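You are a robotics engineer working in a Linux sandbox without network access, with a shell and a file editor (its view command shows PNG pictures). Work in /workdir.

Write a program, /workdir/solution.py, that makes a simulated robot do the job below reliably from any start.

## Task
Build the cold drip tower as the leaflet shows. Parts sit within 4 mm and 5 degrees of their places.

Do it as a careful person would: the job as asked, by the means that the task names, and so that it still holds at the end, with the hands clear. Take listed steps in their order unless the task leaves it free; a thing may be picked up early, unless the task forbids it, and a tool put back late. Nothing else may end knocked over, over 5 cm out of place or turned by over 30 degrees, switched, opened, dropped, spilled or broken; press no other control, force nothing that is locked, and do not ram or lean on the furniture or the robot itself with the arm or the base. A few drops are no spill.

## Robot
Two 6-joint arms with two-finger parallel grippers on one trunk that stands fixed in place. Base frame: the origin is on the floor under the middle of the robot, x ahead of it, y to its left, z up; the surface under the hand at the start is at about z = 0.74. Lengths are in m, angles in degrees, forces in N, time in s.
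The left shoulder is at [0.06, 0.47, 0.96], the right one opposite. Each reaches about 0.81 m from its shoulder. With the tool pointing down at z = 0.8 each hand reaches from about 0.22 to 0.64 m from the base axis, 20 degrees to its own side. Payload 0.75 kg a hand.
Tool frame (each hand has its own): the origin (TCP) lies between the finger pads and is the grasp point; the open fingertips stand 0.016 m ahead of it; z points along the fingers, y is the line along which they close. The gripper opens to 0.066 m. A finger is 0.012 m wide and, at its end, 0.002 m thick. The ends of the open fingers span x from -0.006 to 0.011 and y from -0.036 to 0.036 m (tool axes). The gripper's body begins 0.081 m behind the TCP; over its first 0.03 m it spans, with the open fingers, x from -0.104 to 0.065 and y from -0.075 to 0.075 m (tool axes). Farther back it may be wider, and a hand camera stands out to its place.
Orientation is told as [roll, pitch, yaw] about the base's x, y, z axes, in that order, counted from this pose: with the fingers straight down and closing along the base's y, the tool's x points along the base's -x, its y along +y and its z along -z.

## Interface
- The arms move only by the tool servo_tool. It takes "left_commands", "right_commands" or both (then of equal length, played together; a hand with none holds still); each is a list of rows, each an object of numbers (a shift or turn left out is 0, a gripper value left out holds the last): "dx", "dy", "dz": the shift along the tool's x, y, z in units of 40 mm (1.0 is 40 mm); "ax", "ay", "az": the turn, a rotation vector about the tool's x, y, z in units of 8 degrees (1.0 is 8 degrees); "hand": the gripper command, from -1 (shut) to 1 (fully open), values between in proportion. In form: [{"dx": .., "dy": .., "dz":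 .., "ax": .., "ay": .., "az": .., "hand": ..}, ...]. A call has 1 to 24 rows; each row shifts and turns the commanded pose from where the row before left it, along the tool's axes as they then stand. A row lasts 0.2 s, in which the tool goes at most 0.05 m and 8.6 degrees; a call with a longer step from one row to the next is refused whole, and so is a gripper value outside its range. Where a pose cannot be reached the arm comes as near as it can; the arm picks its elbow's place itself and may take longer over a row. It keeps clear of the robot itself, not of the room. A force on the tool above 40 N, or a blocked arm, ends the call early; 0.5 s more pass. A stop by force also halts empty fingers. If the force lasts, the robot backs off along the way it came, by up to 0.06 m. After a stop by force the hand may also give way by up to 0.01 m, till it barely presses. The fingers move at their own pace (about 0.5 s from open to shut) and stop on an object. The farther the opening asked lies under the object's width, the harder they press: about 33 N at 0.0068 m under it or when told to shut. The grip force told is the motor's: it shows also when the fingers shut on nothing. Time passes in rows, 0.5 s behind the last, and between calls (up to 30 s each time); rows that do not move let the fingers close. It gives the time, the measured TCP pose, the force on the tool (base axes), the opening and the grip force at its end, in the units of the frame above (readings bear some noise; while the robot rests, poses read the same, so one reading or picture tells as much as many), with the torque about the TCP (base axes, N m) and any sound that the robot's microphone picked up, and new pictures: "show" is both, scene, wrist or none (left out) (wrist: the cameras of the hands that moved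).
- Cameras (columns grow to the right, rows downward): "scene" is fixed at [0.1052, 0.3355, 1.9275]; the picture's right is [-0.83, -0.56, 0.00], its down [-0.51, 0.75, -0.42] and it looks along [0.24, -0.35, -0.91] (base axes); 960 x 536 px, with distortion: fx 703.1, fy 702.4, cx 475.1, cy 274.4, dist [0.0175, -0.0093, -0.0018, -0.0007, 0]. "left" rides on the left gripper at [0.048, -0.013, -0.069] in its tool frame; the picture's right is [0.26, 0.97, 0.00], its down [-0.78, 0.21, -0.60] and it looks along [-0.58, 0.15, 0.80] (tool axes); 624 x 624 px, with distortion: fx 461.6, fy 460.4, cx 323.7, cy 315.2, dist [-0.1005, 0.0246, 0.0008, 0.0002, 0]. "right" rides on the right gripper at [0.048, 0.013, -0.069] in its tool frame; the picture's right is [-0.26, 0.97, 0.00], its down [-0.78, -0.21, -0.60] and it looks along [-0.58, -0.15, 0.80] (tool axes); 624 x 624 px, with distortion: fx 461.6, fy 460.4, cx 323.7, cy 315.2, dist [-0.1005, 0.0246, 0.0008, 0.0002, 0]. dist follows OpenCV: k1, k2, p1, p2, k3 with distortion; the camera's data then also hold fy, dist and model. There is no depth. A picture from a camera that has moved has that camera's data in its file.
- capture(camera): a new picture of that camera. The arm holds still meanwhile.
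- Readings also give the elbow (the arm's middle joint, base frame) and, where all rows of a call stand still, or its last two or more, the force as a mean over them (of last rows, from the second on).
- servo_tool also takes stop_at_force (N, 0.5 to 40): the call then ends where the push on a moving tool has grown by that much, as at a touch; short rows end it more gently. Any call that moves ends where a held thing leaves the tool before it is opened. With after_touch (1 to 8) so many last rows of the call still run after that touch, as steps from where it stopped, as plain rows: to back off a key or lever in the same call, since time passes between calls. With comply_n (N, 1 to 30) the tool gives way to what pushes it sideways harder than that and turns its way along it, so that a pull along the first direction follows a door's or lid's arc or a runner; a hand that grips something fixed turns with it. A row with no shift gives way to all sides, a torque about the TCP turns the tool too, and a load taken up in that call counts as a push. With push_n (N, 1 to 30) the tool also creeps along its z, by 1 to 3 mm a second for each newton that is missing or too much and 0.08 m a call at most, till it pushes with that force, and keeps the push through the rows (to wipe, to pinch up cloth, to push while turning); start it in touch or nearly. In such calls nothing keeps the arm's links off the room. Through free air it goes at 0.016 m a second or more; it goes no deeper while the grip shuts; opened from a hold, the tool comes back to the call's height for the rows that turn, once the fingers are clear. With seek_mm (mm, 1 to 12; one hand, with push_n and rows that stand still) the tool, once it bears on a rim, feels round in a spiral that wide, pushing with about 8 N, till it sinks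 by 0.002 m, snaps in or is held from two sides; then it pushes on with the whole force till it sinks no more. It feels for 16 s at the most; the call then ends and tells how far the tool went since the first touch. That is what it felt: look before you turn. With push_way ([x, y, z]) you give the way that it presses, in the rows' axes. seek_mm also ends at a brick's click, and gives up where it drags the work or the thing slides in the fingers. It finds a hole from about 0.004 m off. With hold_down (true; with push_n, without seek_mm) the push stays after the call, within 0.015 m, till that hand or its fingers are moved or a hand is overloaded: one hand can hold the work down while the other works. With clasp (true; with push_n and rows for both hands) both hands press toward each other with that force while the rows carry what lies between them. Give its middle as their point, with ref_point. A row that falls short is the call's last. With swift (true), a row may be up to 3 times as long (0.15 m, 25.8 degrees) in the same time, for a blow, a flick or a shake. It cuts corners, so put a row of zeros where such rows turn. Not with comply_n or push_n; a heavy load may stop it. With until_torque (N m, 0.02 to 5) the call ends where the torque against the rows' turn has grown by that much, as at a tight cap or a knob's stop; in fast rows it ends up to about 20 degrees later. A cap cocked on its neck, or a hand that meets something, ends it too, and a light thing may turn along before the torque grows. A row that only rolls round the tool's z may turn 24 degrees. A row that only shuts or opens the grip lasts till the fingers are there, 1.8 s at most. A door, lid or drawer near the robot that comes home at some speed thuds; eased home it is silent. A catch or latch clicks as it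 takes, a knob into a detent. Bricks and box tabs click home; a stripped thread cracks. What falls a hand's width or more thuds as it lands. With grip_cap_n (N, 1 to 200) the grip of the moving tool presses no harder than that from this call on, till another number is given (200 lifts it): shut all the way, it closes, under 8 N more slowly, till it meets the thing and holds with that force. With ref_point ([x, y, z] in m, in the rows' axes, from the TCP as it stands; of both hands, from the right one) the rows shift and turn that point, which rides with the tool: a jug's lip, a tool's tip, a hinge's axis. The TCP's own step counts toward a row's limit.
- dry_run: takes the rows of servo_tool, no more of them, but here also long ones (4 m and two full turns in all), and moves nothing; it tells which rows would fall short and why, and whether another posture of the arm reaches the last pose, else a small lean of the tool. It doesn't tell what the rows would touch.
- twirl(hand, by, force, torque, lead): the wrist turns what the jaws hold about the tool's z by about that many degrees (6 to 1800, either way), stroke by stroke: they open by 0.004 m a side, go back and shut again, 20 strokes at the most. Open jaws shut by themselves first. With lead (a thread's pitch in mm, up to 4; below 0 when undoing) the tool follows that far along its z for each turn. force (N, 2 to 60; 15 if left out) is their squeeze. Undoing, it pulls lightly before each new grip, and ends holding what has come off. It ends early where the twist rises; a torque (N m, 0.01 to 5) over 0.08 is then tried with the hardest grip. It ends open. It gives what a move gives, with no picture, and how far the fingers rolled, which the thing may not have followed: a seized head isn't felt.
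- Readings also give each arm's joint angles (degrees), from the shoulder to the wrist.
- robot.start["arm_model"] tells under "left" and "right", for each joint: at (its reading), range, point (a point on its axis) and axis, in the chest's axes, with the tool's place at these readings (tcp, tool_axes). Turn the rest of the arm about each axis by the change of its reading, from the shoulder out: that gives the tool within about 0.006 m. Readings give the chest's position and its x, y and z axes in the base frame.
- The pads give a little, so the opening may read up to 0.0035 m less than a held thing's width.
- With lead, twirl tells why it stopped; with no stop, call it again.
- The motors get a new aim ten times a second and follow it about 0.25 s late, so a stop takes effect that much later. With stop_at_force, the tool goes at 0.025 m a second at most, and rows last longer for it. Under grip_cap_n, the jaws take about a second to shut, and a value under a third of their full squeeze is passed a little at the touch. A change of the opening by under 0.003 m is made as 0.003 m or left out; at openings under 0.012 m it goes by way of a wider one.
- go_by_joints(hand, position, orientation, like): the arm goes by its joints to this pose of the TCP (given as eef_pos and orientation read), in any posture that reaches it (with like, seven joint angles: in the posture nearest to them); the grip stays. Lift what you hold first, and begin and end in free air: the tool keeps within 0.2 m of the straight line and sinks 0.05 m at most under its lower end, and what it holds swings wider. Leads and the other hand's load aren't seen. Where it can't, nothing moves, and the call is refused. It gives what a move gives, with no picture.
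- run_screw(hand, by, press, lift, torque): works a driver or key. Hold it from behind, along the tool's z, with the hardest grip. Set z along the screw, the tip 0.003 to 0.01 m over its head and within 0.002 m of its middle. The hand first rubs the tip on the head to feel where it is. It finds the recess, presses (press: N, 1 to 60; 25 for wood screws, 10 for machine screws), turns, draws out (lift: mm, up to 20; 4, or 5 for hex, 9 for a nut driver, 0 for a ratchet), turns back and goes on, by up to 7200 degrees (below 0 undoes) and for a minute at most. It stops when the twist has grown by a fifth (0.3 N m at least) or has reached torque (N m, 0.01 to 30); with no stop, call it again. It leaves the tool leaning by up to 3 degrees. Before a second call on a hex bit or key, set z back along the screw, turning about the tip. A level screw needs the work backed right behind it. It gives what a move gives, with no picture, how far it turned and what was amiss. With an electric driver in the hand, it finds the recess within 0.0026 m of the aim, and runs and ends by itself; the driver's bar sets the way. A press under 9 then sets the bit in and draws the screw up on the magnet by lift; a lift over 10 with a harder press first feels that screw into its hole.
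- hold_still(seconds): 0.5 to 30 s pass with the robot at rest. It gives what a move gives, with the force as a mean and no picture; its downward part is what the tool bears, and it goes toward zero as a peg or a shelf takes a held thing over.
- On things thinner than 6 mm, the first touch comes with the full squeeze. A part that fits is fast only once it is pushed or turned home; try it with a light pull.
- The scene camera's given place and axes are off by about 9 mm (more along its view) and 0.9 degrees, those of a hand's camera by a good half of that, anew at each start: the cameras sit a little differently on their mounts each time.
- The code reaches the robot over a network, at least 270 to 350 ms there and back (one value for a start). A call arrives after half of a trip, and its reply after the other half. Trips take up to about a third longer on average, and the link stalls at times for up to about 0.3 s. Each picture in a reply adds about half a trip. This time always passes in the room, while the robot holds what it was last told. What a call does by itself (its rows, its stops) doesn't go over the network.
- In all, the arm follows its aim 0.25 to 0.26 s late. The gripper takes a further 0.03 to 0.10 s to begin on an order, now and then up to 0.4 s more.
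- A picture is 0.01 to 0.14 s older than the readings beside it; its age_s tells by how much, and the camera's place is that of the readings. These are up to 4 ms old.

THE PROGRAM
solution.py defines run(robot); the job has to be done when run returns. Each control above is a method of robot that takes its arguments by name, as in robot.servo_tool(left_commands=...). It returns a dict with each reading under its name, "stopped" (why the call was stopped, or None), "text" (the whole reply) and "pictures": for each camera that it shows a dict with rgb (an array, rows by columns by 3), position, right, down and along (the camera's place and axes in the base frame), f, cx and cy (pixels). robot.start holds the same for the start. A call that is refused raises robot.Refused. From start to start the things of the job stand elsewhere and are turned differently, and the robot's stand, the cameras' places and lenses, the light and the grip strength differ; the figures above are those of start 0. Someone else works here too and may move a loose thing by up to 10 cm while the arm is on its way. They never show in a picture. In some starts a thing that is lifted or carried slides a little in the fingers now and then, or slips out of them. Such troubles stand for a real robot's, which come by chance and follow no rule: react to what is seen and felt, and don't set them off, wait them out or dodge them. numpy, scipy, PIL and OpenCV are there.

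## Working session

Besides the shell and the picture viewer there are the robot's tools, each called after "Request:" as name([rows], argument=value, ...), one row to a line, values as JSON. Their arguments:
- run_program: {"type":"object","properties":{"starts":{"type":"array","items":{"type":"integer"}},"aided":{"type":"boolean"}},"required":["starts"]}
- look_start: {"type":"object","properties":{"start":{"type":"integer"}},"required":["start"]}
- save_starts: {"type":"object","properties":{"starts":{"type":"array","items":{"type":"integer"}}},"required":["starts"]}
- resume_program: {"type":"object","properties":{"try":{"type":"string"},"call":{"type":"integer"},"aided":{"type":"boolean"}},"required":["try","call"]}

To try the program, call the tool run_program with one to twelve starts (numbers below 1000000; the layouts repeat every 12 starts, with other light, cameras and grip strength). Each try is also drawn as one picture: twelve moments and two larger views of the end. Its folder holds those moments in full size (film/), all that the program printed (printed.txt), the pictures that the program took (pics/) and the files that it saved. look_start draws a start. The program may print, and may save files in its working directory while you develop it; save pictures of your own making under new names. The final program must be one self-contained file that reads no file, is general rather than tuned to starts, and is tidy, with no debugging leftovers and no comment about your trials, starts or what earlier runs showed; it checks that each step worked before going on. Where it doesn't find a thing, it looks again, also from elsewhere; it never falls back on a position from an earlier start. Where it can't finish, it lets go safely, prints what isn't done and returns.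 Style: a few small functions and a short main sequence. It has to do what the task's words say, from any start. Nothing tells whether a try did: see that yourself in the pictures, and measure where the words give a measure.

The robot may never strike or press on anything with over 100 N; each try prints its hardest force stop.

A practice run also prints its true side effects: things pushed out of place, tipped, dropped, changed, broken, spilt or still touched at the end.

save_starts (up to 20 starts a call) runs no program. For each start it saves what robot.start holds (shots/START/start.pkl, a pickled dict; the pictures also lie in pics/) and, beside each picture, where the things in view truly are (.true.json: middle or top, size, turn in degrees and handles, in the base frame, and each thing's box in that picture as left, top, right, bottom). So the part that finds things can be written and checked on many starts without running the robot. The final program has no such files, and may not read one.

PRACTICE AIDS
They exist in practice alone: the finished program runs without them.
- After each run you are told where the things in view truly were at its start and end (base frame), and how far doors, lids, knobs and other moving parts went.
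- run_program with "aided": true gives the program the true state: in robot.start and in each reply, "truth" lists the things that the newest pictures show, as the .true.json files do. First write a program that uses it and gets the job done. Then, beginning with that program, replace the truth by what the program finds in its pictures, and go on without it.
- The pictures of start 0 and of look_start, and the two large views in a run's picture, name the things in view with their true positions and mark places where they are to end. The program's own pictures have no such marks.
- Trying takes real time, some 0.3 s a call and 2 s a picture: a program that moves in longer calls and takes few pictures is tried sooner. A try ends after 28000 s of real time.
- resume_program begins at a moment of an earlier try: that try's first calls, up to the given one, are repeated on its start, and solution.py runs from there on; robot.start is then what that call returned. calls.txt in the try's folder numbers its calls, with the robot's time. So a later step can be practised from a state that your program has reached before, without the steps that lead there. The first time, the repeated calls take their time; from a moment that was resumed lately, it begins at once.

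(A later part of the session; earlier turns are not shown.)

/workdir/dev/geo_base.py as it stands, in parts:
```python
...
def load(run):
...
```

```bash
cd /workdir; ls; ls src dev runs; cat src/10_kin.py
```

```text
dev
pics
runs
shots
solution.py
src
start0
v
dev:
base0.py
build.py
core.py
fit0.py
geo_base.py
geo_finger.py
kinerr.py
kinfit.py
mont.py
plot.py
spy.py
t_collect.py

runs:
002_start2
003_start2
004_start5
005_start1
005_start7
006_start3
006_start7
007_start4
007_start7
007_start9

src:
10_kin.py
20_shapes.py
30_vision.py
40_arm.py
"""Builds the cold drip tower.

Each hand first calibrates its joints and its camera on the tower's base. Every part is then found by
fitting its outline to the hand's pictures, measured again in the fingers, set down and checked.
Lengths are in mm, angles in degrees, poses are 4 x 4 matrices in the base frame.
"""
import itertools

import cv2
import numpy as np
from scipy.optimize import least_squares
from scipy.spatial.transform import Rotation

TABLE = 740.0
X, Y, Z = 0, 1, 2
SIDES = ("right", "left")
SHOULDER = {"right": np.array([60.0, -470, 960]), "left": np.array([60.0, 470, 960])}
OPEN = 66.0


class Trouble(Exception):
    """A step that did not work."""


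# ---------------------------------------------------------------- poses and kinematics

def shift(x=0.0, y=0.0, z=0.0):
    T = np.eye(4)
    T[:3, 3] = x, y, z
    return T


def spin(axis, angle):
    T, (i, j) = np.eye(4), ((1, 2), (2, 0), (0, 1))[axis]
    T[i, i] = T[j, j] = np.cos(np.radians(angle))
    T[j, i] = np.sin(np.radians(angle))
    T[i, j] = -T[j, i]
    return T


def twist(v):
    """The pose made of a shift and a rotation vector."""
    T = shift(*v[:3])
    T[:3, :3] = cv2.Rodrigues(np.radians(np.array(v[3:], float)))[0]
    return T


def untwist(T):
    return np.r_[T[:3, 3], Rotation.from_matrix(T[:3, :3]).as_rotvec(degrees=True)]


def inv(T):
    return np.linalg.inv(T)


def norm(v):
    return np.linalg.norm(v, axis=-1)


def carried(T, points):
    return np.asarray(points) @ T[:3, :3].T + T[:3, 3]


def bearing(v):
    return np.degrees(np.arctan2(v[1], v[0]))


def lean(T):
    return np.degrees(np.arccos(np.clip(T[2, 2], -1, 1)))


def tool_pose(point, heading, tilt, roll=0.0):
    """The tool at a point, tilted from straight down toward a heading."""
    return shift(*point) @ spin(Z, heading) @ spin(Y, 180 - tilt) @ spin(Z, roll)


def links(side, q):
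    """Frames of the shoulder, elbow, wrist and tool."""
    shoulder = shift(*SHOULDER[side]) @ spin(Z, q[0]) @ spin(Y, q[1])
    elbow = shoulder @ shift(59.55, 0, 300) @ spin(Y, q[2])
    wrist = elbow @ shift(z=300) @ spin(Z, q[3]) @ spin(Y, q[4])
    return shoulder, elbow, wrist, wrist @ spin(Z, q[5]) @ shift(z=200)


def forward(side, q):
    return links(side, q)[3]


def inverse(side, T):
    """Joint angles for a tool pose, with the wrist bent downward."""
    wrist = T[:3, 3] - 200 * T[:3, 2] - SHOULDER[side]
    out, far = np.hypot(*wrist[:2]), norm(wrist)
    upper = np.arctan2(out, wrist[2]) - np.arccos(min(1.0, (305.85**2 + far**2 - 300**2) / (611.7 * far)))
    fore = np.degrees(np.arctan2(out - 305.85 * np.sin(upper), wrist[2] - 305.85 * np.cos(upper)))
    waist, shoulder = bearing(wrist), np.degrees(upper) - 11.227
    R = (spin(Y, -fore) @ spin(Z, -waist) @ T)[:3, :3]
    return np.array([waist, shoulder, fore - shoulder, bearing(R[:, 2]), lean(R), bearing([-R[2, 0], R[2, 1]])])


def slack(q):
    """Degrees to the nearest joint limit or singular posture."""
    return min((q - [-100, -60, 22, -165, 10, -165]).min(), ([100, 66, 168, 165, 120, 165] - q).min())


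def gravity(side, q):
    """Torque of the arm's weight on each joint, in N m."""
    shoulder, elbow, wrist, tool = links(side, q)
    masses = [(0.8, carried(shoulder, [42, 0, 210])), (0.6, carried(elbow, [0, 0, 150])),
              (0.9, carried(tool, [-12, 0, -110]))]
    joints = [(shoulder, Y, 0), (elbow, Y, 1), (elbow, Z, 2), (wrist, Y, 2)]
    torque = [sum(-0.0098 * kg * np.cross(T[:3, axis], at - T[:3, 3])[2] for kg, at in masses[first:])
              for T, axis, first in joints]
    return np.r_[0, torque, 0]
```

```bash
cd /workdir; cat src/20_shapes.py src/30_vision.py
```

```text
# ---------------------------------------------------------------- the parts' shapes

WOOD, WALNUT, BRASS, BLACK, WHITE, GLASS = (np.log(np.array(rgb) + 12.0) for rgb in (
    (190, 160, 100), (85, 52, 36), (140, 98, 20), (28, 27, 22), (170, 160, 140), (140, 135, 95)))
CORNERS = [64.0 * np.array([np.cos(a), np.sin(a), 0]) for a in np.radians([0, 120, 240])]


class Shape:
    """The edges that a part shows and the tubes that it fills; the origin is the middle of its underside."""

    def __init__(self, tubes, turns=False):
        self.tubes = np.array(tubes, float)  # x, y, inner radius, outer radius, bottom, top, opaque
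        self.turns = turns
        self.rims, self.cones = [], []

    def rim(self, points, outward, before, after, colours, sharp):
        """A level edge between two faces, whose slopes are given as (outward, up) parts of their normals."""
        faces = [outward * n[0] + [0, 0, n[1]] for n in (before, after)]
        rest = np.tile(np.r_[colours[0], colours[1], sharp], (len(points), 1))
        self.rims.append(np.hstack([points, np.cross([0, 0, 1], outward), *faces, rest]))
        return self

    def lathe(self, profile, at=(0, 0, 0)):
        """A turned body. Profile rows: radius, height, colour from there on, and 1 for a sharp edge, 0 for an
        edge seen only in outline, None for one not to be trusted."""
        steps = np.diff([row[:2] for row in profile], axis=0)
        normals = steps[:, ::-1] * [1, -1] / norm(steps)[:, None]
        for i, (r, z, colour, sharp) in enumerate(profile[:-1]):
            if abs(steps[i][1]) > 3 and normals[i][0] > 0.3:
                self.cones.append((np.array(at, float), (r, z), profile[i + 1][:2], normals[i], colour))
            if i and sharp is not None:
                outward = fan(0, 360, int(np.clip(1.7 * r, 12, 110)))
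                self.rim(outward * r + [0, 0, z] + at, outward, normals[i - 1], normals[i],
                         (profile[i - 1][2], colour), sharp)
        return self

    def edges(self, eye):
        """Rows of point, tangent and contrast (left against right) of the edges that face the eye."""
        rims = np.vstack(self.rims)
        sight = eye - rims[:, :3]
        facing = [(sight * rims[:, k:k + 3]).sum(1) / norm(sight) for k in (6, 9)]
        right, left = (np.where(f[:, None] > 0, rims[:, k:k + 3], WOOD) for f, k in zip(facing, (12, 15)))
        shown = (facing[0] * facing[1] < 0) | ((np.minimum(*facing) > 0.1) & (rims[:, 18] > 0))
        found = [np.hstack([rims[:, :6], left - right])[shown]]
        for at, low, high, normal, colour in self.cones:
            e = eye - at
            cosine = (low[0] - normal[1] / normal[0] * (e[2] - low[1])) / np.hypot(*e[:2])
            count = max(2, int((high[1] - low[1]) / 3))
            for sign in (-1, 1) if abs(cosine) < 0.97 else ():
                outward = spin(Z, bearing(e) + sign * np.degrees(np.arccos(cosine)))[:3, 0]
                a, b = (at + outward * r + [0, 0, z] for r, z in (low, high))
                points = a + np.outer((np.arange(count) + 0.7) / (count + 0.4), b - a)
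                found.append(np.c_[points, np.tile(np.r_[sign * (b - a) / norm(b - a), colour - WOOD], (count, 1))])
        return np.vstack(found)


def fan(start, end, count):
    angles = np.radians(start + (end - start) * (np.arange(count) + 0.5) / count)
    return np.c_[np.cos(angles), np.sin(angles), 0 * angles]


def base_shape():
    shape = Shape([(0, 0, 0, 83, 0, 18, 1), (0, 0, 39, 43, 20, 25, 1)] +
                  [(*c[:2], 0, 5, 20, 33, 1) for c in CORNERS], turns=True)
    shape.lathe([(83, 0, BRASS, None), (83, 6, WALNUT, 1), (83, 18, WALNUT, 0), (81, 20, WALNUT, 0),
                 (43, 20, BRASS, None), (43, 27, BRASS, 1), (41.5, 27, BRASS, None), (39, 24.5, WALNUT, 1),
                 (39, 20, WALNUT, None)])
    for corner in CORNERS:
        shape.lathe([(5, 20, BRASS, None), (5, 30, BRASS, 0), (2.3, 36, BRASS, 0), (0, 36, BRASS, None)], corner)
    return shape


def shelf_shape():
    shape = Shape([(0, 0, 23, 40, 0, 12, 1)] + [(*c[:2] * 0.69, 0, 14, 0, 12, 1) for c in CORNERS] +
                  [(*c[:2], 5.6, 14, 0, 12, 1) for c in CORNERS], turns=True)
    hub, hole, half, eye = 40, 23, 14, 5.6
    start = np.degrees(np.arcsin(half / hub))
    along = np.outer(np.linspace(hub + 1, 63, 8), [1, 0, 0])
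    for angle in (0, 120, 240):
        R, corner = spin(Z, angle)[:3, :3].T, CORNERS[0]
        arcs = [(0, hub, fan(start + 2, 118 - start, 15)), (corner, half, fan(-90, 90, 14)),
                (0, -hole, fan(0, 120, 14)), (corner, -eye, fan(0, 360, 14))]
        runs = [(at + r * out, out) for at, r, out in arcs]
        runs += [(along + half * out, out) for out in (np.tile([0, s, 0], (8, 1)) for s in (-1, 1))]
        for points, outward in runs:
            shape.rim(points @ R + [0, 0, 12], outward @ R, (1, 0), (0, 1), (WALNUT - 0.5, WALNUT), 1)
            shape.rim(points @ R, outward @ R, (0, -1), (1, 0), (WALNUT, WALNUT - 0.5), 0)
    return shape


SHAPES = {
    "base": base_shape(),
    "shelf": shelf_shape(),
    "pillar": Shape([(0, 0, 0, 11, 0, 100, 1), (0, 0, 0, 5, 100, 123, 1)]).lathe(
        [(0, 0, BRASS, None), (11, 0, BRASS, 0), (11, 12, WALNUT, 1), (11, 100, WALNUT, 0), (5, 100, BRASS, None),
         (5, 120, BRASS, 0), (2.3, 126, BRASS, 0), (0, 126, BRASS, None)]),
    "carafe": Shape([(0, 0, 0, 38, 0, 62, 0), (0, 0, 25, 26, 70, 84, 1)]).lathe(
        [(0, 0, GLASS, None), (38, 0, GLASS, 0), (38, 52, GLASS, 0), (26, 70, BLACK, 1), (26, 84, BLACK, 0),
         (0, 84, BLACK, None)]),
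    "chamber": Shape([(0, 0, 0, 29, 8, 12, 1), (0, 0, 0, 29, 12, 70, 0), (0, 0, 28, 29, 69, 76, 1)]).lathe(
        [(0, 8, BLACK, None), (29, 8, BLACK, 0), (29, 12, GLASS, 1), (29, 69, BLACK, 1), (29, 76, BLACK, 0),
         (0, 76, BLACK, None)]),
    "filter": Shape([(0, 0, 0, 24, 0, 5, 1), (0, 0, 0, 2.5, 5, 54, 1), (0, 0, 0, 6.5, 54, 68, 1)]).lathe(
        [(0, 0, WHITE, None), (24, 0, WHITE, 0), (24, 5, WHITE, 0), (2.5, 5, WHITE, None), (2.5, 54, WHITE, None),
         (6.5, 54, WHITE, 0), (6.5, 68, WHITE, 0), (0, 68, WHITE, None)]),
    "flask": Shape([(0, 0, 0, 29, 8, 12, 1), (0, 0, 0, 44, 22, 68, 0), (0, 0, 25, 26, 78, 90, 1)]).lathe(
        [(0, 8, BRASS, None), (29, 8, BRASS, 0), (29, 12, GLASS, 0), (44, 38, GLASS, 0), (44, 56, GLASS, 0),
         (26, 78, BRASS, 1), (26, 90, BRASS, 0), (0, 90, BRASS, None)]),
    "lid": Shape([(0, 0, 0, 29, 8, 16, 1), (0, 0, 0, 8, 16, 30, 1)]).lathe(
        [(0, 8, WALNUT, None), (29, 8, WALNUT, 0), (29, 16, WALNUT, 0), (8, 16, BRASS, None), (8, 31, BRASS, 0),
         (0, 31, BRASS, None)]),
}


class Part:
    def __init__(self, name, pose):
        self.name, self.shape, self.pose = name, SHAPES[name], pose

    def at(self, pose):
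        return Part(self.name, pose)

    def hides(self, points, eye, margin):
        """Which points the part hides from the eye; margin grows it."""
        points, eye = carried(inv(self.pose), points)[:, None], carried(inv(self.pose), eye)
        x, y, inner, outer, bottom, top, _ = self.shape.tubes[self.shape.tubes[:, 6] > 0].T
        ray = eye - points
        ends = (np.array([bottom - margin, top + margin])[:, None] - points[..., 2]) / (ray[..., 2] + 1e-9)
        first, last = np.maximum(ends.min(0), 0), np.minimum(ends.max(0), 1)
        start, flat = points[..., :2] - np.c_[x, y], ray[..., :2]
        nearest = np.clip(-(start * flat).sum(-1) / ((flat * flat).sum(-1) + 1e-9), first, last)
        least, *most = (norm(start + t[..., None] * flat) for t in (nearest, first, last))
        return ((first < last) & (least < outer + margin) & (np.maximum(*most) > inner - margin)).any(1)

    def distance(self, points):
        points = carried(inv(self.pose), points)[:, None]
        x, y, _, outer, bottom, top, _ = self.shape.tubes.T
        side = norm(points[..., :2] - np.c_[x, y]) - outer
        over = np.maximum(bottom - points[..., 2], points[..., 2] - top)
        return np.hypot(np.maximum(side, 0), np.maximum(over, 0)).min(1)


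# ---------------------------------------------------------------- pictures

def finger(opening, sign, back):
    """The four corners of a finger's section, so far behind its tip (tool axes)."""
    inner, outer = opening / 2 + 0.099 * back, opening / 2 + 1.9 + 0.44 * back
    return np.array([(x, sign * y, 16 - back) for x, y in (
        (-1.6 - 0.356 * back, inner), (8.5 + 0.284 * back, inner),
        (8.3 + 0.2 * back, outer), (-1.6 - 0.356 * back, outer))])


class View:
    """A picture of a hand's camera, with the arm's readings at that time."""

    def __init__(self, arm, picture):
        self.arm, self.reading, self.opening = arm, arm.reading, arm.opening
        self.focal, self.centre = np.array([picture["f"], picture["fy"]]), np.array([picture["cx"], picture["cy"]])
        self.lens = picture["dist"]
        self.image = cv2.GaussianBlur(picture["rgb"].astype(np.float32), (0, 0), 0.8)
        self.maps = None
        self.locate()

    def locate(self):
        """Takes the camera's pose from the arm's calibration, and masks the fingers."""
        self.hand = forward(self.arm.side, self.arm.true_joints(self.reading))
        self.camera = self.hand @ self.arm.mount
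        self.free = np.zeros(self.image.shape[:2], np.uint8)
        self.free[5:-5, 5:-5] = 1
        for sign in (-1, 1):
            corners = np.vstack([finger(self.opening, sign, back) for back in (0, 20, 40, 55, 68)])
            hull = cv2.convexHull(self.project(carried(self.hand, corners)).astype(np.int32))
            cv2.fillConvexPoly(self.free, hull, 0)
            cv2.polylines(self.free, [hull], True, 0, 14)

    def project(self, points):
        local = (points - self.camera[:3, 3]) @ self.camera[:3, :3]
        x, y = (local[..., i] / np.maximum(local[..., 2], 1.0) for i in (0, 1))
        k1, k2, p1, p2, k3 = self.lens
        r2 = np.minimum(x * x + y * y, 1.5)
        gain = 1 + r2 * (k1 + r2 * (k2 + r2 * k3))
        return np.stack([x * gain + 2 * p1 * x * y + p2 * (r2 + 2 * x * x),
                         y * gain + 2 * p2 * x * y + p1 * (r2 + 2 * y * y)], -1) * self.focal + self.centre

    def index(self, pixels):
        rows, columns = self.free.shape
        return (np.clip(pixels[..., 1] + 0.5, 0, rows - 1).astype(int) * columns +
                np.clip(pixels[..., 0] + 0.5, 0, columns - 1).astype(int))

    def shows(self, points):
        return self.free.ravel()[self.index(self.project(points))] > 0

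    def normals(self, edges):
        """Pixels of edge rows, and the picture's directions to their left."""
        pixels = self.project(edges[:, :3])
        along = self.project(edges[:, :3] + 0.1 * edges[:, 3:6]) - pixels
        return pixels, along[:, ::-1] * [1, -1] / (norm(along)[:, None] + 1e-9)

    def visible(self, parts, others=()):
        """The edge rows of these parts that nothing hides."""
        eye, found = self.camera[:3, 3], []
        for part in parts:
            edges = part.shape.edges(carried(inv(part.pose), eye))
            edges[:, :3], edges[:, 3:6] = carried(part.pose, edges[:, :3]), edges[:, 3:6] @ part.pose[:3, :3].T
            for other in (*parts, *others):
                edges = edges[~other.hides(edges[:, :3], eye, 1.5 if other in others else -0.6)]
            found.append(edges)
        return np.vstack(found)

    def seek(self, edges, reach):
        """For each edge row: its normal, how far off the picture's edge lies along that, and a weight."""
        pixels, normal = self.normals(edges)
        steps = np.arange(-reach - 1.5, reach + 1.6, 0.5)
        line = pixels[:, None] + steps[:, None] * normal[:, None]
        profile = sum(cv2.remap(self.image, (line + side * normal[:, None, ::-1] * [1, -1]).astype(np.float32),
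                                None, cv2.INTER_LINEAR, borderMode=cv2.BORDER_REPLICATE) for side in (-1.5, 0, 1.5)) / 3
        slope = profile[:, 2:] - profile[:, :-2]
        strength, steps = norm(slope), steps[2:-2]
        relative = (slope / (profile[:, 1:-1] + 12))[:, 1:-1]
        agree = (relative * edges[:, None, 6:]).sum(-1) / (norm(relative) * norm(edges[:, None, 6:]) + 1e-9)
        agree = np.where(norm(edges[:, None, 6:]) > 0.05, np.clip(0.7 + 0.6 * agree, 0.3, 1), 0.9)
        before, here, after = strength[:, :-2], strength[:, 1:-1], strength[:, 2:]
        merit = ((here >= before) & (here > after)) * agree * np.sqrt(here) * np.exp(-0.8 * (steps / reach)**2)
        best = np.arange(len(edges)), merit.argmax(1)
        offset = steps[best[1]] + 0.25 * (before - after)[best] / np.minimum((before - 2 * here + after)[best], -1e-6)
        return normal, offset, (merit[best] > 0) * agree[best] * np.clip((here[best] - 1.5) / 6, 0, 1)

    def response(self, edges, motions):
        """How well the edges match for each displacement of their pixels, and the share of them in view."""
        if self.maps is None:
            self.maps = self.edge_maps()
        pixels, normal = self.normals(edges)
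        turn = np.round(np.arctan2(normal[:, 1], normal[:, 0]) * 8 / np.pi).astype(int)
        blue = edges[:, 8]
        layer = np.where(abs(blue) > 0.25, (turn + 8 * (blue < 0)) % 16, 16 + turn % 8)
        where = self.index(pixels + motions)
        free = self.free.ravel()[where]
        return (self.maps[layer, where] * free).mean(-1) / 255, free.mean(-1)

    def edge_maps(self):
        """Edge strength in 16 directions of rising blue, then in 8 directions of any change of colour."""
        image = np.log(cv2.GaussianBlur(self.image, (0, 0), 0.8) + 12)
        dx, dy = (cv2.Sobel(image, -1, *order) / 8 for order in ((1, 0), (0, 1)))
        maps = np.zeros((24, image.shape[0] * image.shape[1]), np.uint8)
        for k, (c, s, _) in enumerate(fan(-11.25, 168.75, 8).astype(np.float32)):
            across, along = c * dx + s * dy, abs(c * dy - s * dx)
            layers = {k: across[..., 2] - along[..., 2], k + 8: -across[..., 2] - along[..., 2],
                      k + 16: (abs(across) - along).max(-1)}
            for layer, value in layers.items():
                value = cv2.dilate(np.clip(value * 5000 - 30, 0, 255).astype(np.uint8), np.ones((3, 3)))
                maps[layer] = cv2.GaussianBlur(value, (0, 0), 1).ravel()
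        return maps


def pixel_rates(view, points, frame):
    """How the points' pixels move per mm and degree of a twist in this frame."""
    local, pixels = carried(inv(frame), points), view.project(points)
    return np.stack([view.project(carried(frame @ twist(0.01 * unit), local)) - pixels for unit in np.eye(6)]) * 100


def fit(views, parts, spread, others=(), reaches=(6, 4, 3, 2, 2), start=np.zeros(6)):
    """Moves the parts as one until their edges lie on the pictures'. spread is the doubt in the first one's pose,
    along and about its axes. Gives its new pose, the share of edges that match, and the count of edges in view."""
    frame, state, prior = parts[0].pose, np.array(start, float), 1 / np.array(spread, float)**2
    for reach in reaches:
        pose = frame @ twist(state)
        moved = [part.at(pose @ inv(frame) @ part.pose) for part in parts]
        rates, offsets, weights = [np.zeros((0, 6))], [[]], [[]]
        for view in views:
            edges = view.visible(moved, others)
            edges = edges[view.shows(edges[:, :3])]
            if len(edges):
                normal, offset, weight = view.seek(edges, reach)
                rates.append((pixel_rates(view, edges[:, :3], pose) * normal).sum(-1).T)
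                offsets.append(offset)
                weights.append(weight)
        rates, offsets, weights = np.vstack(rates), np.concatenate(offsets), np.concatenate(weights)
        step = np.zeros(6)
        for _ in range(6):
            trust = weights / (1 + ((offsets - rates @ step) / (0.25 * reach))**2)
            step = np.linalg.solve(rates.T * trust @ rates + np.diag(prior), rates.T @ (trust * offsets) - prior * state)
        state = untwist(twist(state) @ twist(step))
    match = (weights * (abs(offsets - rates @ step) < 1)).sum() / max(len(weights), 1)
    return frame @ twist(state), match, len(weights)


def grid(*spans):
    """All twists within (half range, step) along each of the six axes; None leaves an axis out."""
    axes = [np.arange(-(span[0] // span[1]), span[0] // span[1] + 1) * span[1] if span else [0] for span in spans]
    return np.array(list(itertools.product(*axes)), float)


def scan(views, parts, twists, others=(), most=110):
    """A rough score of the parts' outline for each of these small twists."""
    total, seen = np.zeros(len(twists)), np.zeros(len(twists))
    for view in views:
        edges = view.visible(parts, others)
        edges = edges[::len(edges) // most + 1]
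        if len(edges):
            score, share = view.response(edges, np.tensordot(twists, pixel_rates(view, edges[:, :3], parts[0].pose), 1))
            total, seen = total + score, seen + share
    return total / (seen + 0.25)
```

```bash
cd /workdir; cat src/40_arm.py dev/spy.py dev/t_collect.py dev/build.py dev/mont.py
```

```text
# ---------------------------------------------------------------- the arms

DOWN = np.diag([-1.0, 1, -1])
SAG = np.array([0, 0.165, 0.155, 0.9, 0.45, 0])  # degrees that a joint gives per N m
FRICTION = np.array([0.27, 0.2, 0.43, 0.13, 0.13, 0.3])  # degrees that it trails its command
FRICTION_GROWTH = np.array([0, 0.078, 0, 0, 0, 0])


class Arm:
    """Moves one arm in true joint angles, making up for its zero errors, sag and friction."""

    def __init__(self, robot, side):
        self.robot, self.side = robot, side
        self.zero, self.flex, self.bias = np.zeros(6), np.zeros(6), np.zeros(6)
        self.note(robot.start)
        picture = robot.start["pictures"][side]
        camera = shift(*np.array(picture["position"]) * 1000)
        camera[:3, :3] = np.array([picture["right"], picture["down"], picture["along"]]).T
        self.mount = self.drawn_mount = twist(untwist(inv(forward(side, self.reading)) @ camera))
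        self.command = None

    def note(self, reply):
        T = shift(*np.array(reply[self.side + "_eef_pos"]) * 1000)
        T[:3, :3] = Rotation.from_euler("xyz", reply[self.side + "_orientation"], degrees=True).as_matrix() @ DOWN
        self.reading, self.opening = inverse(self.side, T), reply[self.side + "_opening"] * 1000
        self.stopped = reply["stopped"]
        return reply

    def true_joints(self, reading):
        return reading + self.zero + self.flex * gravity(self.side, reading)

    @property
    def joints(self):
        return self.true_joints(self.reading)

    @property
    def pose(self):
        return forward(self.side, self.joints)

    def order(self, q, way):
        """The command that brings the joints to q when they move in these directions."""
        load = gravity(self.side, q)
        return q - self.zero - (self.flex + SAG) * load - self.bias + way * (FRICTION + FRICTION_GROWTH * abs(load))

    def jump(self, q):
        """Goes by the joints through free air; this also makes the commanded pose known."""
        command = self.order(q, 0)
        T, sign = forward(self.side, command), 1 if self.side == "right" else -1
        self.note(self.robot.go_by_joints(
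            hand=self.side, position=(T[:3, 3] / 1000).tolist(),
            orientation=Rotation.from_matrix(T[:3, :3] @ DOWN).as_euler("xyz", degrees=True).tolist(),
            like=(np.insert(command, 2, 0) * [sign, 1, 1, 1, sign, 1, sign]).tolist()))
        self.command = command

    def send(self, rows):
        self.note(self.robot.servo_tool(**{self.side + "_commands": rows}))

    def follow(self, path):
        """Runs through these joint angles, one row each."""
        if self.command is None:
            self.jump(self.joints)
        rows, last = [], self.joints
        for q in path:
            way = np.clip((q - last) / 0.06, -1, 1)
            last, command = q, self.order(q, way)
            step = untwist(inv(forward(self.side, self.command)) @ forward(self.side, command))
            count = int(max(norm(step[:3]) / 45, norm(step[3:]) / 8)) + 1
            poses = [forward(self.side, c) for c in np.linspace(self.command, command, count + 1)]
            rows += [dict(zip(("dx", "dy", "dz", "ax", "ay", "az"), (untwist(inv(a) @ b) / np.repeat([40, 8], 3)).tolist()))
                     for a, b in zip(poses, poses[1:])]
            self.command = command
        for first in range(0, len(rows), 24):
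            self.send(rows[first:first + 24])
            if self.stopped:
                self.command = None
                raise Trouble(f"the {self.side} arm stopped: {self.stopped}")
        return way

    def line(self, goal, step=8.0):
        """Moves the tool straight to a pose."""
        start = self.pose
        change = untwist(inv(start) @ goal)
        count = int(max(norm(change[:3]) / step, norm(change[3:]) / 3)) + 1
        path = [inverse(self.side, start @ twist(change * t)) for t in np.linspace(0, 1, count + 1)[1:]]
        return self.follow(path)

    def sweep(self, goal, step=25.0):
        """Moves the joints evenly to these angles."""
        start = self.joints
        far = norm(forward(self.side, goal)[:3, 3] - self.pose[:3, 3])
        count = int(max(far / step, abs(goal - start).max() / 5)) + 2
        ease = np.linspace(0, 1, count + 1)[1:]
        way = self.follow([start + (goal - start) * t for t in ease])
        self.learn(goal, way * (abs(goal - start) > 2), 0.4)

    def learn(self, goal, moved, gain):
        self.bias += gain * abs(moved) * np.clip(self.joints - goal, -0.8, 0.8)

    def settle(self, goal, point=(0, 0, 0), within=0.7, tries=8):
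        """Corrects until a point that rides with the tool lies where the goal pose puts it."""
        for _ in range(tries):
            error = carried(goal, point) - carried(self.pose, point)
            if norm(error * [1, 1, 0.6]) < within:
                break
            q = inverse(self.side, goal)
            self.learn(q, self.follow([q]), 0.35)
        return norm(carried(goal, point) - carried(self.pose, point))

    def grip(self, opening):
        self.send([{"hand": opening / 33 - 1}])

    def look(self):
        reply = self.note(self.robot.capture(camera=self.side))
        return View(self, reply["pictures"][self.side])


import pickle, time
class Spy:
    """dev only: logs calls and views"""
    def __init__(s, robot):
        s.robot, s.start, s.Refused, s.calls, s.truth, s.last = robot, robot.start, robot.Refused, [], {}, robot.start
        s.truth_list = robot.start.get('truth', [])
    def __getattr__(s, name):
        def call(**kw):
            r = getattr(s.robot, name)(**kw)
            s.calls.append((name, kw, {k: v for k, v in r.items() if k not in ('pictures', 'text')}))
            if r.get('stopped') or 'short' in r['text'] or 'sound' in r['text']:
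                print('   [%d] %s:' % (len(s.calls), name), r.get('stopped'), [l for l in r['text'].split('\n') if not l.startswith(('left_', 'right_', 'chest', 'left joints', 'right joints'))][:6])
            s.last = r
            return r
        return call
VIEWS = []
_look = Arm.look
def _spy_look(self):
    v = _look(self)
    r = self.robot.last; p = dict(r['pictures'][self.side])
    p['rgb'] = cv2.imencode('.png', p['rgb'])[1]
    VIEWS.append(dict(side=self.side, pic=p, reading=v.reading, opening=v.opening, truth=r.get('truth'), call=len(self.robot.calls), time=r['time'],
                      cal=(self.zero.copy(), self.flex.copy(), self.mount.copy(), self.drawn_mount.copy())))
    v.number = len(VIEWS) - 1
    return v
Arm.look = _spy_look
def aim(arm, target, dh, tilt, roll, dist, px=0):
    T = tool_pose((0, 0, 0), bearing(target - SHOULDER[arm.side]) + dh, tilt, roll)
    c = T @ arm.mount
    return shift(*(target - c[:3, 3] - dist * (c @ spin(X, px))[:3, 2])) @ T
def run(robot):
    robot = Spy(robot); rng = np.random.default_rng(3)
    arms = {s: Arm(robot, s) for s in SIDES}
    T = {}
    def upd():
        seen = {}
        for t in robot.last.get('truth', []):
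            if 'centre' in t: seen.setdefault(t['name'], []).append(np.array(t['centre']) * 1000)
        for k, v in seen.items():
            if len(v) >= len(T.get(k, [])): T[k] = v
    upd()
    def shot(arm, P, tag, low=False):
        q = inverse(arm.side, P)
        if slack(q) < 0 or P[2, 3] < (775 if low else 900) or P[0, 3] < 230 or carried(P, [0, 0, -120])[0] < 200: return False
        if low:
            H = shift(z=max(0, 930 - P[2, 3])) @ P
            if min(slack(inverse(arm.side, shift(z=(930 - P[2, 3]) * t) @ P)) for t in np.linspace(0, 1, 8)) < 0: return False
            arm.sweep(inverse(arm.side, H)); arm.line(P, 15)
        else: arm.sweep(q)
        e0 = untwist(inv(P) @ arm.pose)
        n = len(robot.calls)
        e = arm.settle(P) if rng.random() < .4 else -1
        print(tag, 'err', e0.round(1), 'settled %.2f in %d' % (e, len(robot.calls) - n), 'bias', arm.bias.round(2))
        arm.look(); VIEWS[-1]['tag'] = tag; upd()
        if low: arm.line(H, 20)
        return True
    for side, arm in arms.items():
        sg = 1 if side == 'right' else -1
        arm.jump(inverse(side, tool_pose((330, -400 * sg, 1060), 10 * sg, 0)))
    for side, arm in arms.items():
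        sg = 1 if side == 'right' else -1
        n = 0
        while n < 9:
            high = n >= 6
            n += shot(arm, aim(arm, T['tower base'][0], rng.uniform(-40, 40), rng.uniform(30, 50) if high else rng.uniform(-15, 25), rng.uniform(-35, 35), rng.uniform(230, 330), 18 if high else 0), 'base')
        names = ['glass carafe', 'water flask', 'flask lid', 'white filter', 'grounds chamber'] if side == 'right' else ['walnut shelf', 'walnut pillar']
        for name in names:
            if name not in T: continue
            for tilt in (-15, 10, 30, 48):
                for k in range(60):
                    tgt = T[name][rng.integers(len(T[name]))]
                    P = aim(arm, tgt, rng.uniform(-60, 60), tilt, 0, rng.uniform(150, 175) + 25 * (name[0:3] == 'wal'), 10)
                    pts = carried(P, [[0, 35, 16], [0, -35, 16], [0, 0, 0], [0, 60, -50], [0, -60, -50], [60, 0, -75], [25, 70, -85], [25, -70, -85], [-100, 0, -110]])
                    if all(norm(pts[:, :2] - o[:2]).min() > (105 if k_ == 'tower base' else 62) or pts[:, 2].min() > 2 * o[2] - 740 + 15 for k_ in T if k_ not in ('peg board', 'tower leaflet') for o in T[k_]) and (pts[:, 0] < 600 + (pts[:, 2] - 740) * .5).all() and shot(arm, P, name, True): break
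        arm.sweep(inverse(side, tool_pose((330, -470 * sg, 1060), 0, 0)))
    pickle.dump((VIEWS, robot.calls), open('log.pkl', 'wb'))
import sys,glob
"""build.py [tail files...]: src/*.py (+ tails) -> solution.py"""
t=''.join(open(f).read() for f in sorted(glob.glob('/workdir/src/*.py')))
open('/workdir/dev/core.py','w').write(t)
for f in sys.argv[1:]: t+='\n\n'+open(f).read()
open('/workdir/solution.py','w').write(t.rstrip()+'\n')
import sys, cv2, numpy as np
def mont(files, out, cols=3, rot=False, scale=1.0):
    ims=[]
    for f in files:
        im=cv2.imread(f) if isinstance(f,str) else f
        if rot: im=cv2.rotate(im,cv2.ROTATE_180)
        if scale!=1: im=cv2.resize(im,None,fx=scale,fy=scale,interpolation=cv2.INTER_AREA if scale<1 else cv2.INTER_CUBIC)
        if isinstance(f,str): cv2.putText(im,f.split('/')[-1][:-4],(4,16),0,0.55,(0,255,255),1,cv2.LINE_AA)
        ims.append(im)
    h=max(i.shape[0] for i in ims); w=max(i.shape[1] for i in ims)
    ims=[cv2.copyMakeBorder(i,0,h-i.shape[0],0,w-i.shape[1],0) for i in ims]
    while len(ims)%cols: ims.append(np.zeros_like(ims[0]))
    cv2.imwrite(out,np.vstack([np.hstack(ims[i:i+cols]) for i in range(0,len(ims),cols)]))
if __name__=='__main__':
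    out,cols,rot,scale=sys.argv[1],int(sys.argv[2]),sys.argv[3]=='1',float(sys.argv[4])
    mont(sys.argv[5:],out,cols,rot,scale)
```

```bash
cd /workdir; cat start0/pics/000_right.json; python3 - <<'E'
import pickle
s=pickle.load(open('shots/0/start.pkl','rb'))
print({k:(v if k not in('pictures','text','arm_model') else None) for k,v in s.items()})
print({k:(v if k!='rgb' else v.shape) for k,v in s['pictures']['right'].items()})
E
cat runs/007_start4/calls.txt | tail -5; cat runs/007_start4/printed.txt | tail -20
```

```text
{"position": [0.2948, -0.2273, 1.1437], "right": [0.2521, 0.9675, -0.0152], "down": [0.7867, -0.1958, 0.5856], "along": [0.5635, -0.1596, -0.8105], "f": 461.6, "cx": 323.7, "cy": 315.2, "fy": 460.4, "dist": [-0.1005, 0.0246, 0.0008, 0.0002, 0], "model": "radial", "age_s": 0.035}{'stopped': None, 'text': None, 'time': 0.0, 'left_eef_pos': [0.3646, 0.6681, 1.0665], 'left_orientation': [-0.8, 1.3, 0.2], 'left_force': [-0.2, 0.4, 0.4], 'left_wrist_torque': [0.02, 0.03, -0.02], 'left_opening': 0.066, 'left_finger_force': 0.1, 'left_joint angles': [-33.0, 1.8, 0.0, 86.6, -0.1, 93.2, -32.8], 'left_elbow': [0.118, 0.5079, 1.2582], 'right_eef_pos': [0.3414, -0.2408, 1.0732], 'right_orientation': [-0.6, 0.9, 0.2], 'right_force': [-0.8, -0.6, -0.2], 'right_wrist_torque': [0.04, -0.04, 0.03], 'right_opening': 0.066, 'right_finger_force': 0.1, 'right_joint angles': [39.1, 1.5, 0.0, 85.8, 0.1, 93.9, 38.9], 'right_elbow': [0.112, -0.428, 1.2582], 'chest position': [0.0001, 0.0, 0.96], 'chest axes': [[1.0, 0.0004, 0.0], [-0.0004, 1.0, 0.0], [0.0, 0.0, 1.0]], 'pictures': None, 'arm_model': None}
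{'position': array([ 0.2948, -0.2273,  1.1437]), 'right': array([ 0.2521,  0.9675, -0.0152]), 'down': array([ 0.7867, -0.1958,  0.5856]), 'along': array([ 0.5635, -0.1596, -0.8105]), 'f': 461.6, 'cx': 323.7, 'cy': 315.2, 'fy': 460.4, 'dist': array([-0.1005,  0.0246,  0.0008,  0.0002,  0.    ]), 'model': 'radial', 'age_s': 0.035, 'rgb': (624, 624, 3)}
6 11.2 s servo_tool
7 12.3 s servo_tool
8 13.4 s servo_tool
9 14.5 s servo_tool
10 14.8 s capture
base err [ 1.6  1.7  0.4  0.2  0.1 -0. ] settled 0.62 in 6 bias [ 0.21  0.09 -0.08 -0.12  0.05  0.2 ]
Traceback (most recent call last):
  File "solution.py", line 603, in run
    n += shot(arm, aim(arm, T['tower base'][0], rng.uniform(-40, 40), rng.uniform(30, 50) if high else rng.uniform(-15, 25), rng.uniform(-35, 35), rng.uniform(230, 330), 18 if high else 0), 'base')
         ~~~~^^^^^^^^^^^^^^^^^^^^^^^^^^^^^^^^^^^^^^^^^^^^^^^^^^^^^^^^^^^^^^^^^^^^^^^^^^^^^^^^^^^^^^^^^^^^^^^^^^^^^^^^^^^^^^^^^^^^^^^^^^^^^^^^^^^^^^^^^^^^^^^^^^^^^^^^^^^^^^^^^^^^^^^^^^^^^^^^^^^^^^^^
  File "solution.py", line 592, in shot
    arm.look(); VIEWS[-1]['tag'] = tag; upd()
    ~~~~~~~~^^
  File "solution.py", line 555, in _spy_look
    v = _look(self)
  File "solution.py", line 531, in look
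    reply = self.note(self.robot.capture(camera=self.side))
  File "solution.py", line 441, in note
    T = shift(*np.array(reply[self.side + "_eef_pos"]) * 1000)
                        ~~~~~^^^^^^^^^^^^^^^^^^^^^^^^
KeyError: 'right_eef_pos'
```

```bash
cd /workdir; python3 - <<'E'
import pickle,json
for i in range(12):
    s=pickle.load(open(f'shots/{i}/start.pkl','rb'))
    print(i,s['chest position'],s['chest axes'][0],s['left_eef_pos'],s['right_eef_pos'],s['left_orientation'],s['right_orientation'])
E
ls shots/0 shots/0/pics; cat shots/0/pics/*scene*.true.json | head -c 3000
```

```text
0 [0.0001, 0.0, 0.96] [1.0, 0.0004, 0.0] [0.3646, 0.6681, 1.0665] [0.3414, -0.2408, 1.0732] [-0.8, 1.3, 0.2] [-0.6, 0.9, 0.2]
1 [-0.0001, 0.0001, 0.9599] [1.0, 0.0, 0.0] [0.3295, 0.128, 1.0116] [0.3938, -0.4716, 1.0046] [0.9, 0.7, -0.2] [0.1, 1.2, 0.0]
2 [0.0, 0.0001, 0.9601] [1.0, 0.0, 0.0] [0.3872, 0.6231, 0.9655] [0.4015, -0.4009, 1.031] [-0.5, 1.4, 0.1] [-0.2, 1.0, 0.1]
3 [-0.0001, -0.0, 0.9599] [1.0, 0.0, 0.0] [0.3218, 0.7202, 1.0203] [0.3264, -0.1347, 1.0311] [-1.1, 1.2, 0.1] [-0.9, 0.7, 0.2]
4 [-0.0002, -0.0002, 0.9599] [1.0, 0.0, 0.0] [0.3226, 0.7195, 1.029] [0.333, -0.1164, 0.975] [-1.1, 1.2, 0.2] [-1.0, 0.8, 0.2]
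5 [0.0, -0.0, 0.96] [1.0, 0.0004, 0.0] [0.3704, 0.6585, 1.0491] [0.4279, -0.2394, 0.9906] [-0.7, 1.4, 0.1] [-0.7, 1.0, 0.3]
6 [-0.0001, -0.0001, 0.9601] [1.0, 0.0004, 0.0] [0.3602, 0.6705, 0.9711] [0.3606, -0.2107, 1.0209] [-0.8, 1.3, 0.1] [-0.7, 0.9, 0.3]
7 [-0.0001, -0.0, 0.9599] [1.0, 0.0, 0.0] [0.3522, 0.2265, 1.0694] [0.3208, -0.1479, 1.0193] [0.8, 0.9, -0.1] [-0.8, 0.6, 0.2]
8 [-0.0002, 0.0, 0.9601] [1.0, 0.0004, 0.0] [0.3015, 0.1868, 1.0806] [0.3399, -0.0897, 0.9795] [0.9, 0.8, -0.1] [-1.1, 0.9, 0.4]
9 [-0.0001, 0.0001, 0.9602] [1.0, 0.0, 0.0] [0.3223, 0.7209, 1.0466] [0.3125, -0.166, 1.0611] [-1.0, 1.2, 0.2] [-0.9, 0.7, 0.2]
10 [0.0, -0.0002, 0.96] [1.0, 0.0, 0.0] [0.3824, 0.2278, 1.0167] [0.3397, -0.0942, 1.0106] [0.7, 1.0, -0.1] [-1.1, 0.8, 0.3]
11 [0.0, 0.0002, 0.9599] [1.0, 0.0, 0.0] [0.377, 0.6485, 1.0699] [0.4378, -0.3155, 0.9873] [-0.8, 1.4, 0.0] [-0.3, 1.1, 0.1]
shots/0:
pics
start.pkl

shots/0/pics:
000_left.json
000_left.png
000_left.true.json
000_right.json
000_right.png
000_right.true.json
000_scene.json
000_scene.png
000_scene.true.json
{"time_s": 0.0, "things": [{"name": "tower base", "centre": [0.539, -0.124, 0.758], "size": [0.166, 0.166, 0.036], "yaw": -87.0, "tilt": 0, "foot_top_z": [0.74, 0.776], "box": [371, 188, 460, 270]}, {"name": "walnut pillar", "centre": [0.529, 0.209, 0.815], "size": [0.022, 0.021, 0.126], "yaw": 90.0, "tilt": 0, "foot_top_z": [0.752, 0.878], "box": [286, 347, 313, 378]}, {"name": "walnut pillar", "centre": [0.529, 0.153, 0.815], "size": [0.022, 0.021, 0.126], "yaw": 90.0, "tilt": 0, "foot_top_z": [0.752, 0.878], "box": [309, 319, 334, 353]}, {"name": "walnut pillar", "centre": [0.529, 0.097, 0.815], "size": [0.022, 0.021, 0.126], "yaw": 90.0, "tilt": 0, "foot_top_z": [0.752, 0.878], "box": [330, 293, 353, 327]}, {"name":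 "walnut pillar", "centre": [0.585, 0.209, 0.815], "size": [0.022, 0.021, 0.126], "yaw": 90.0, "tilt": 0, "foot_top_z": [0.752, 0.878], "box": [259, 328, 287, 361]}, {"name": "walnut pillar", "centre": [0.585, 0.153, 0.815], "size": [0.022, 0.021, 0.126], "yaw": 90.0, "tilt": 0, "foot_top_z": [0.752, 0.878], "box": [282, 301, 309, 336]}, {"name": "walnut pillar", "centre": [0.585, 0.097, 0.815], "size": [0.022, 0.021, 0.126], "yaw": 90.0, "tilt": 0, "foot_top_z": [0.752, 0.878], "box": [304, 275, 329, 311]}, {"name": "walnut shelf", "centre": [0.423, 0.059, 0.746], "size": [0.14, 0.125, 0.012], "yaw": -90.0, "tilt": 0, "foot_top_z": [0.74, 0.752], "box": [379, 314, 458, 387]}, {"name": "walnut shelf", "centre": [0.417, 0.221, 0.746], "size": [0.14, 0.125, 0.012], "yaw": -96.0, "tilt": 0, "foot_top_z": [0.74, 0.752], "box": [324, 388, 407, 469]}, {"name": "glass carafe", "centre": [0.359, -0.215, 0.782], "size": [0.076, 0.076, 0.084], "yaw": 69.0, "tilt": 0, "foot_top_z": [0.74, 0.824], "box": [502, 209, 545, 261]}, {"name": "grounds chamber", "centre": [0.678, -0.412, 0.778], "size": [0.058, 0.058, 0.076], "yaw": -134.0, "tilt": 0, "foot_top_z": [0.74, 0.816], "box": [428, 59, 458, 103]}, {"name": "white filter", "centre": [0.456, -0.286, 0.774], "size": [0.048, 0.048, 0.068], "yaw": -9.0, "tilt": 0, "foot_top_z": [0.74, 0.808], "box": [487, 169, 512, 201]}, {"name": "water flask", "centre": [0.575, -0.275, 0.785], "size": [0.088, 0.086, 0.09], "yaw": 90.0, "tilt": 0, "foot_top_z": [0.74, 0.83], "box": [423, 127, 469, 176]}, {"name": "flask lid", "centre": [0.505, -0.438, 0.755], "size": [0.058, 0.058, 0.031], "yaw": -12.0, "tilt": 0, "foot_top_z": [0.74, 0.771], "box": [506, 109, 534, 135]}]}
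```

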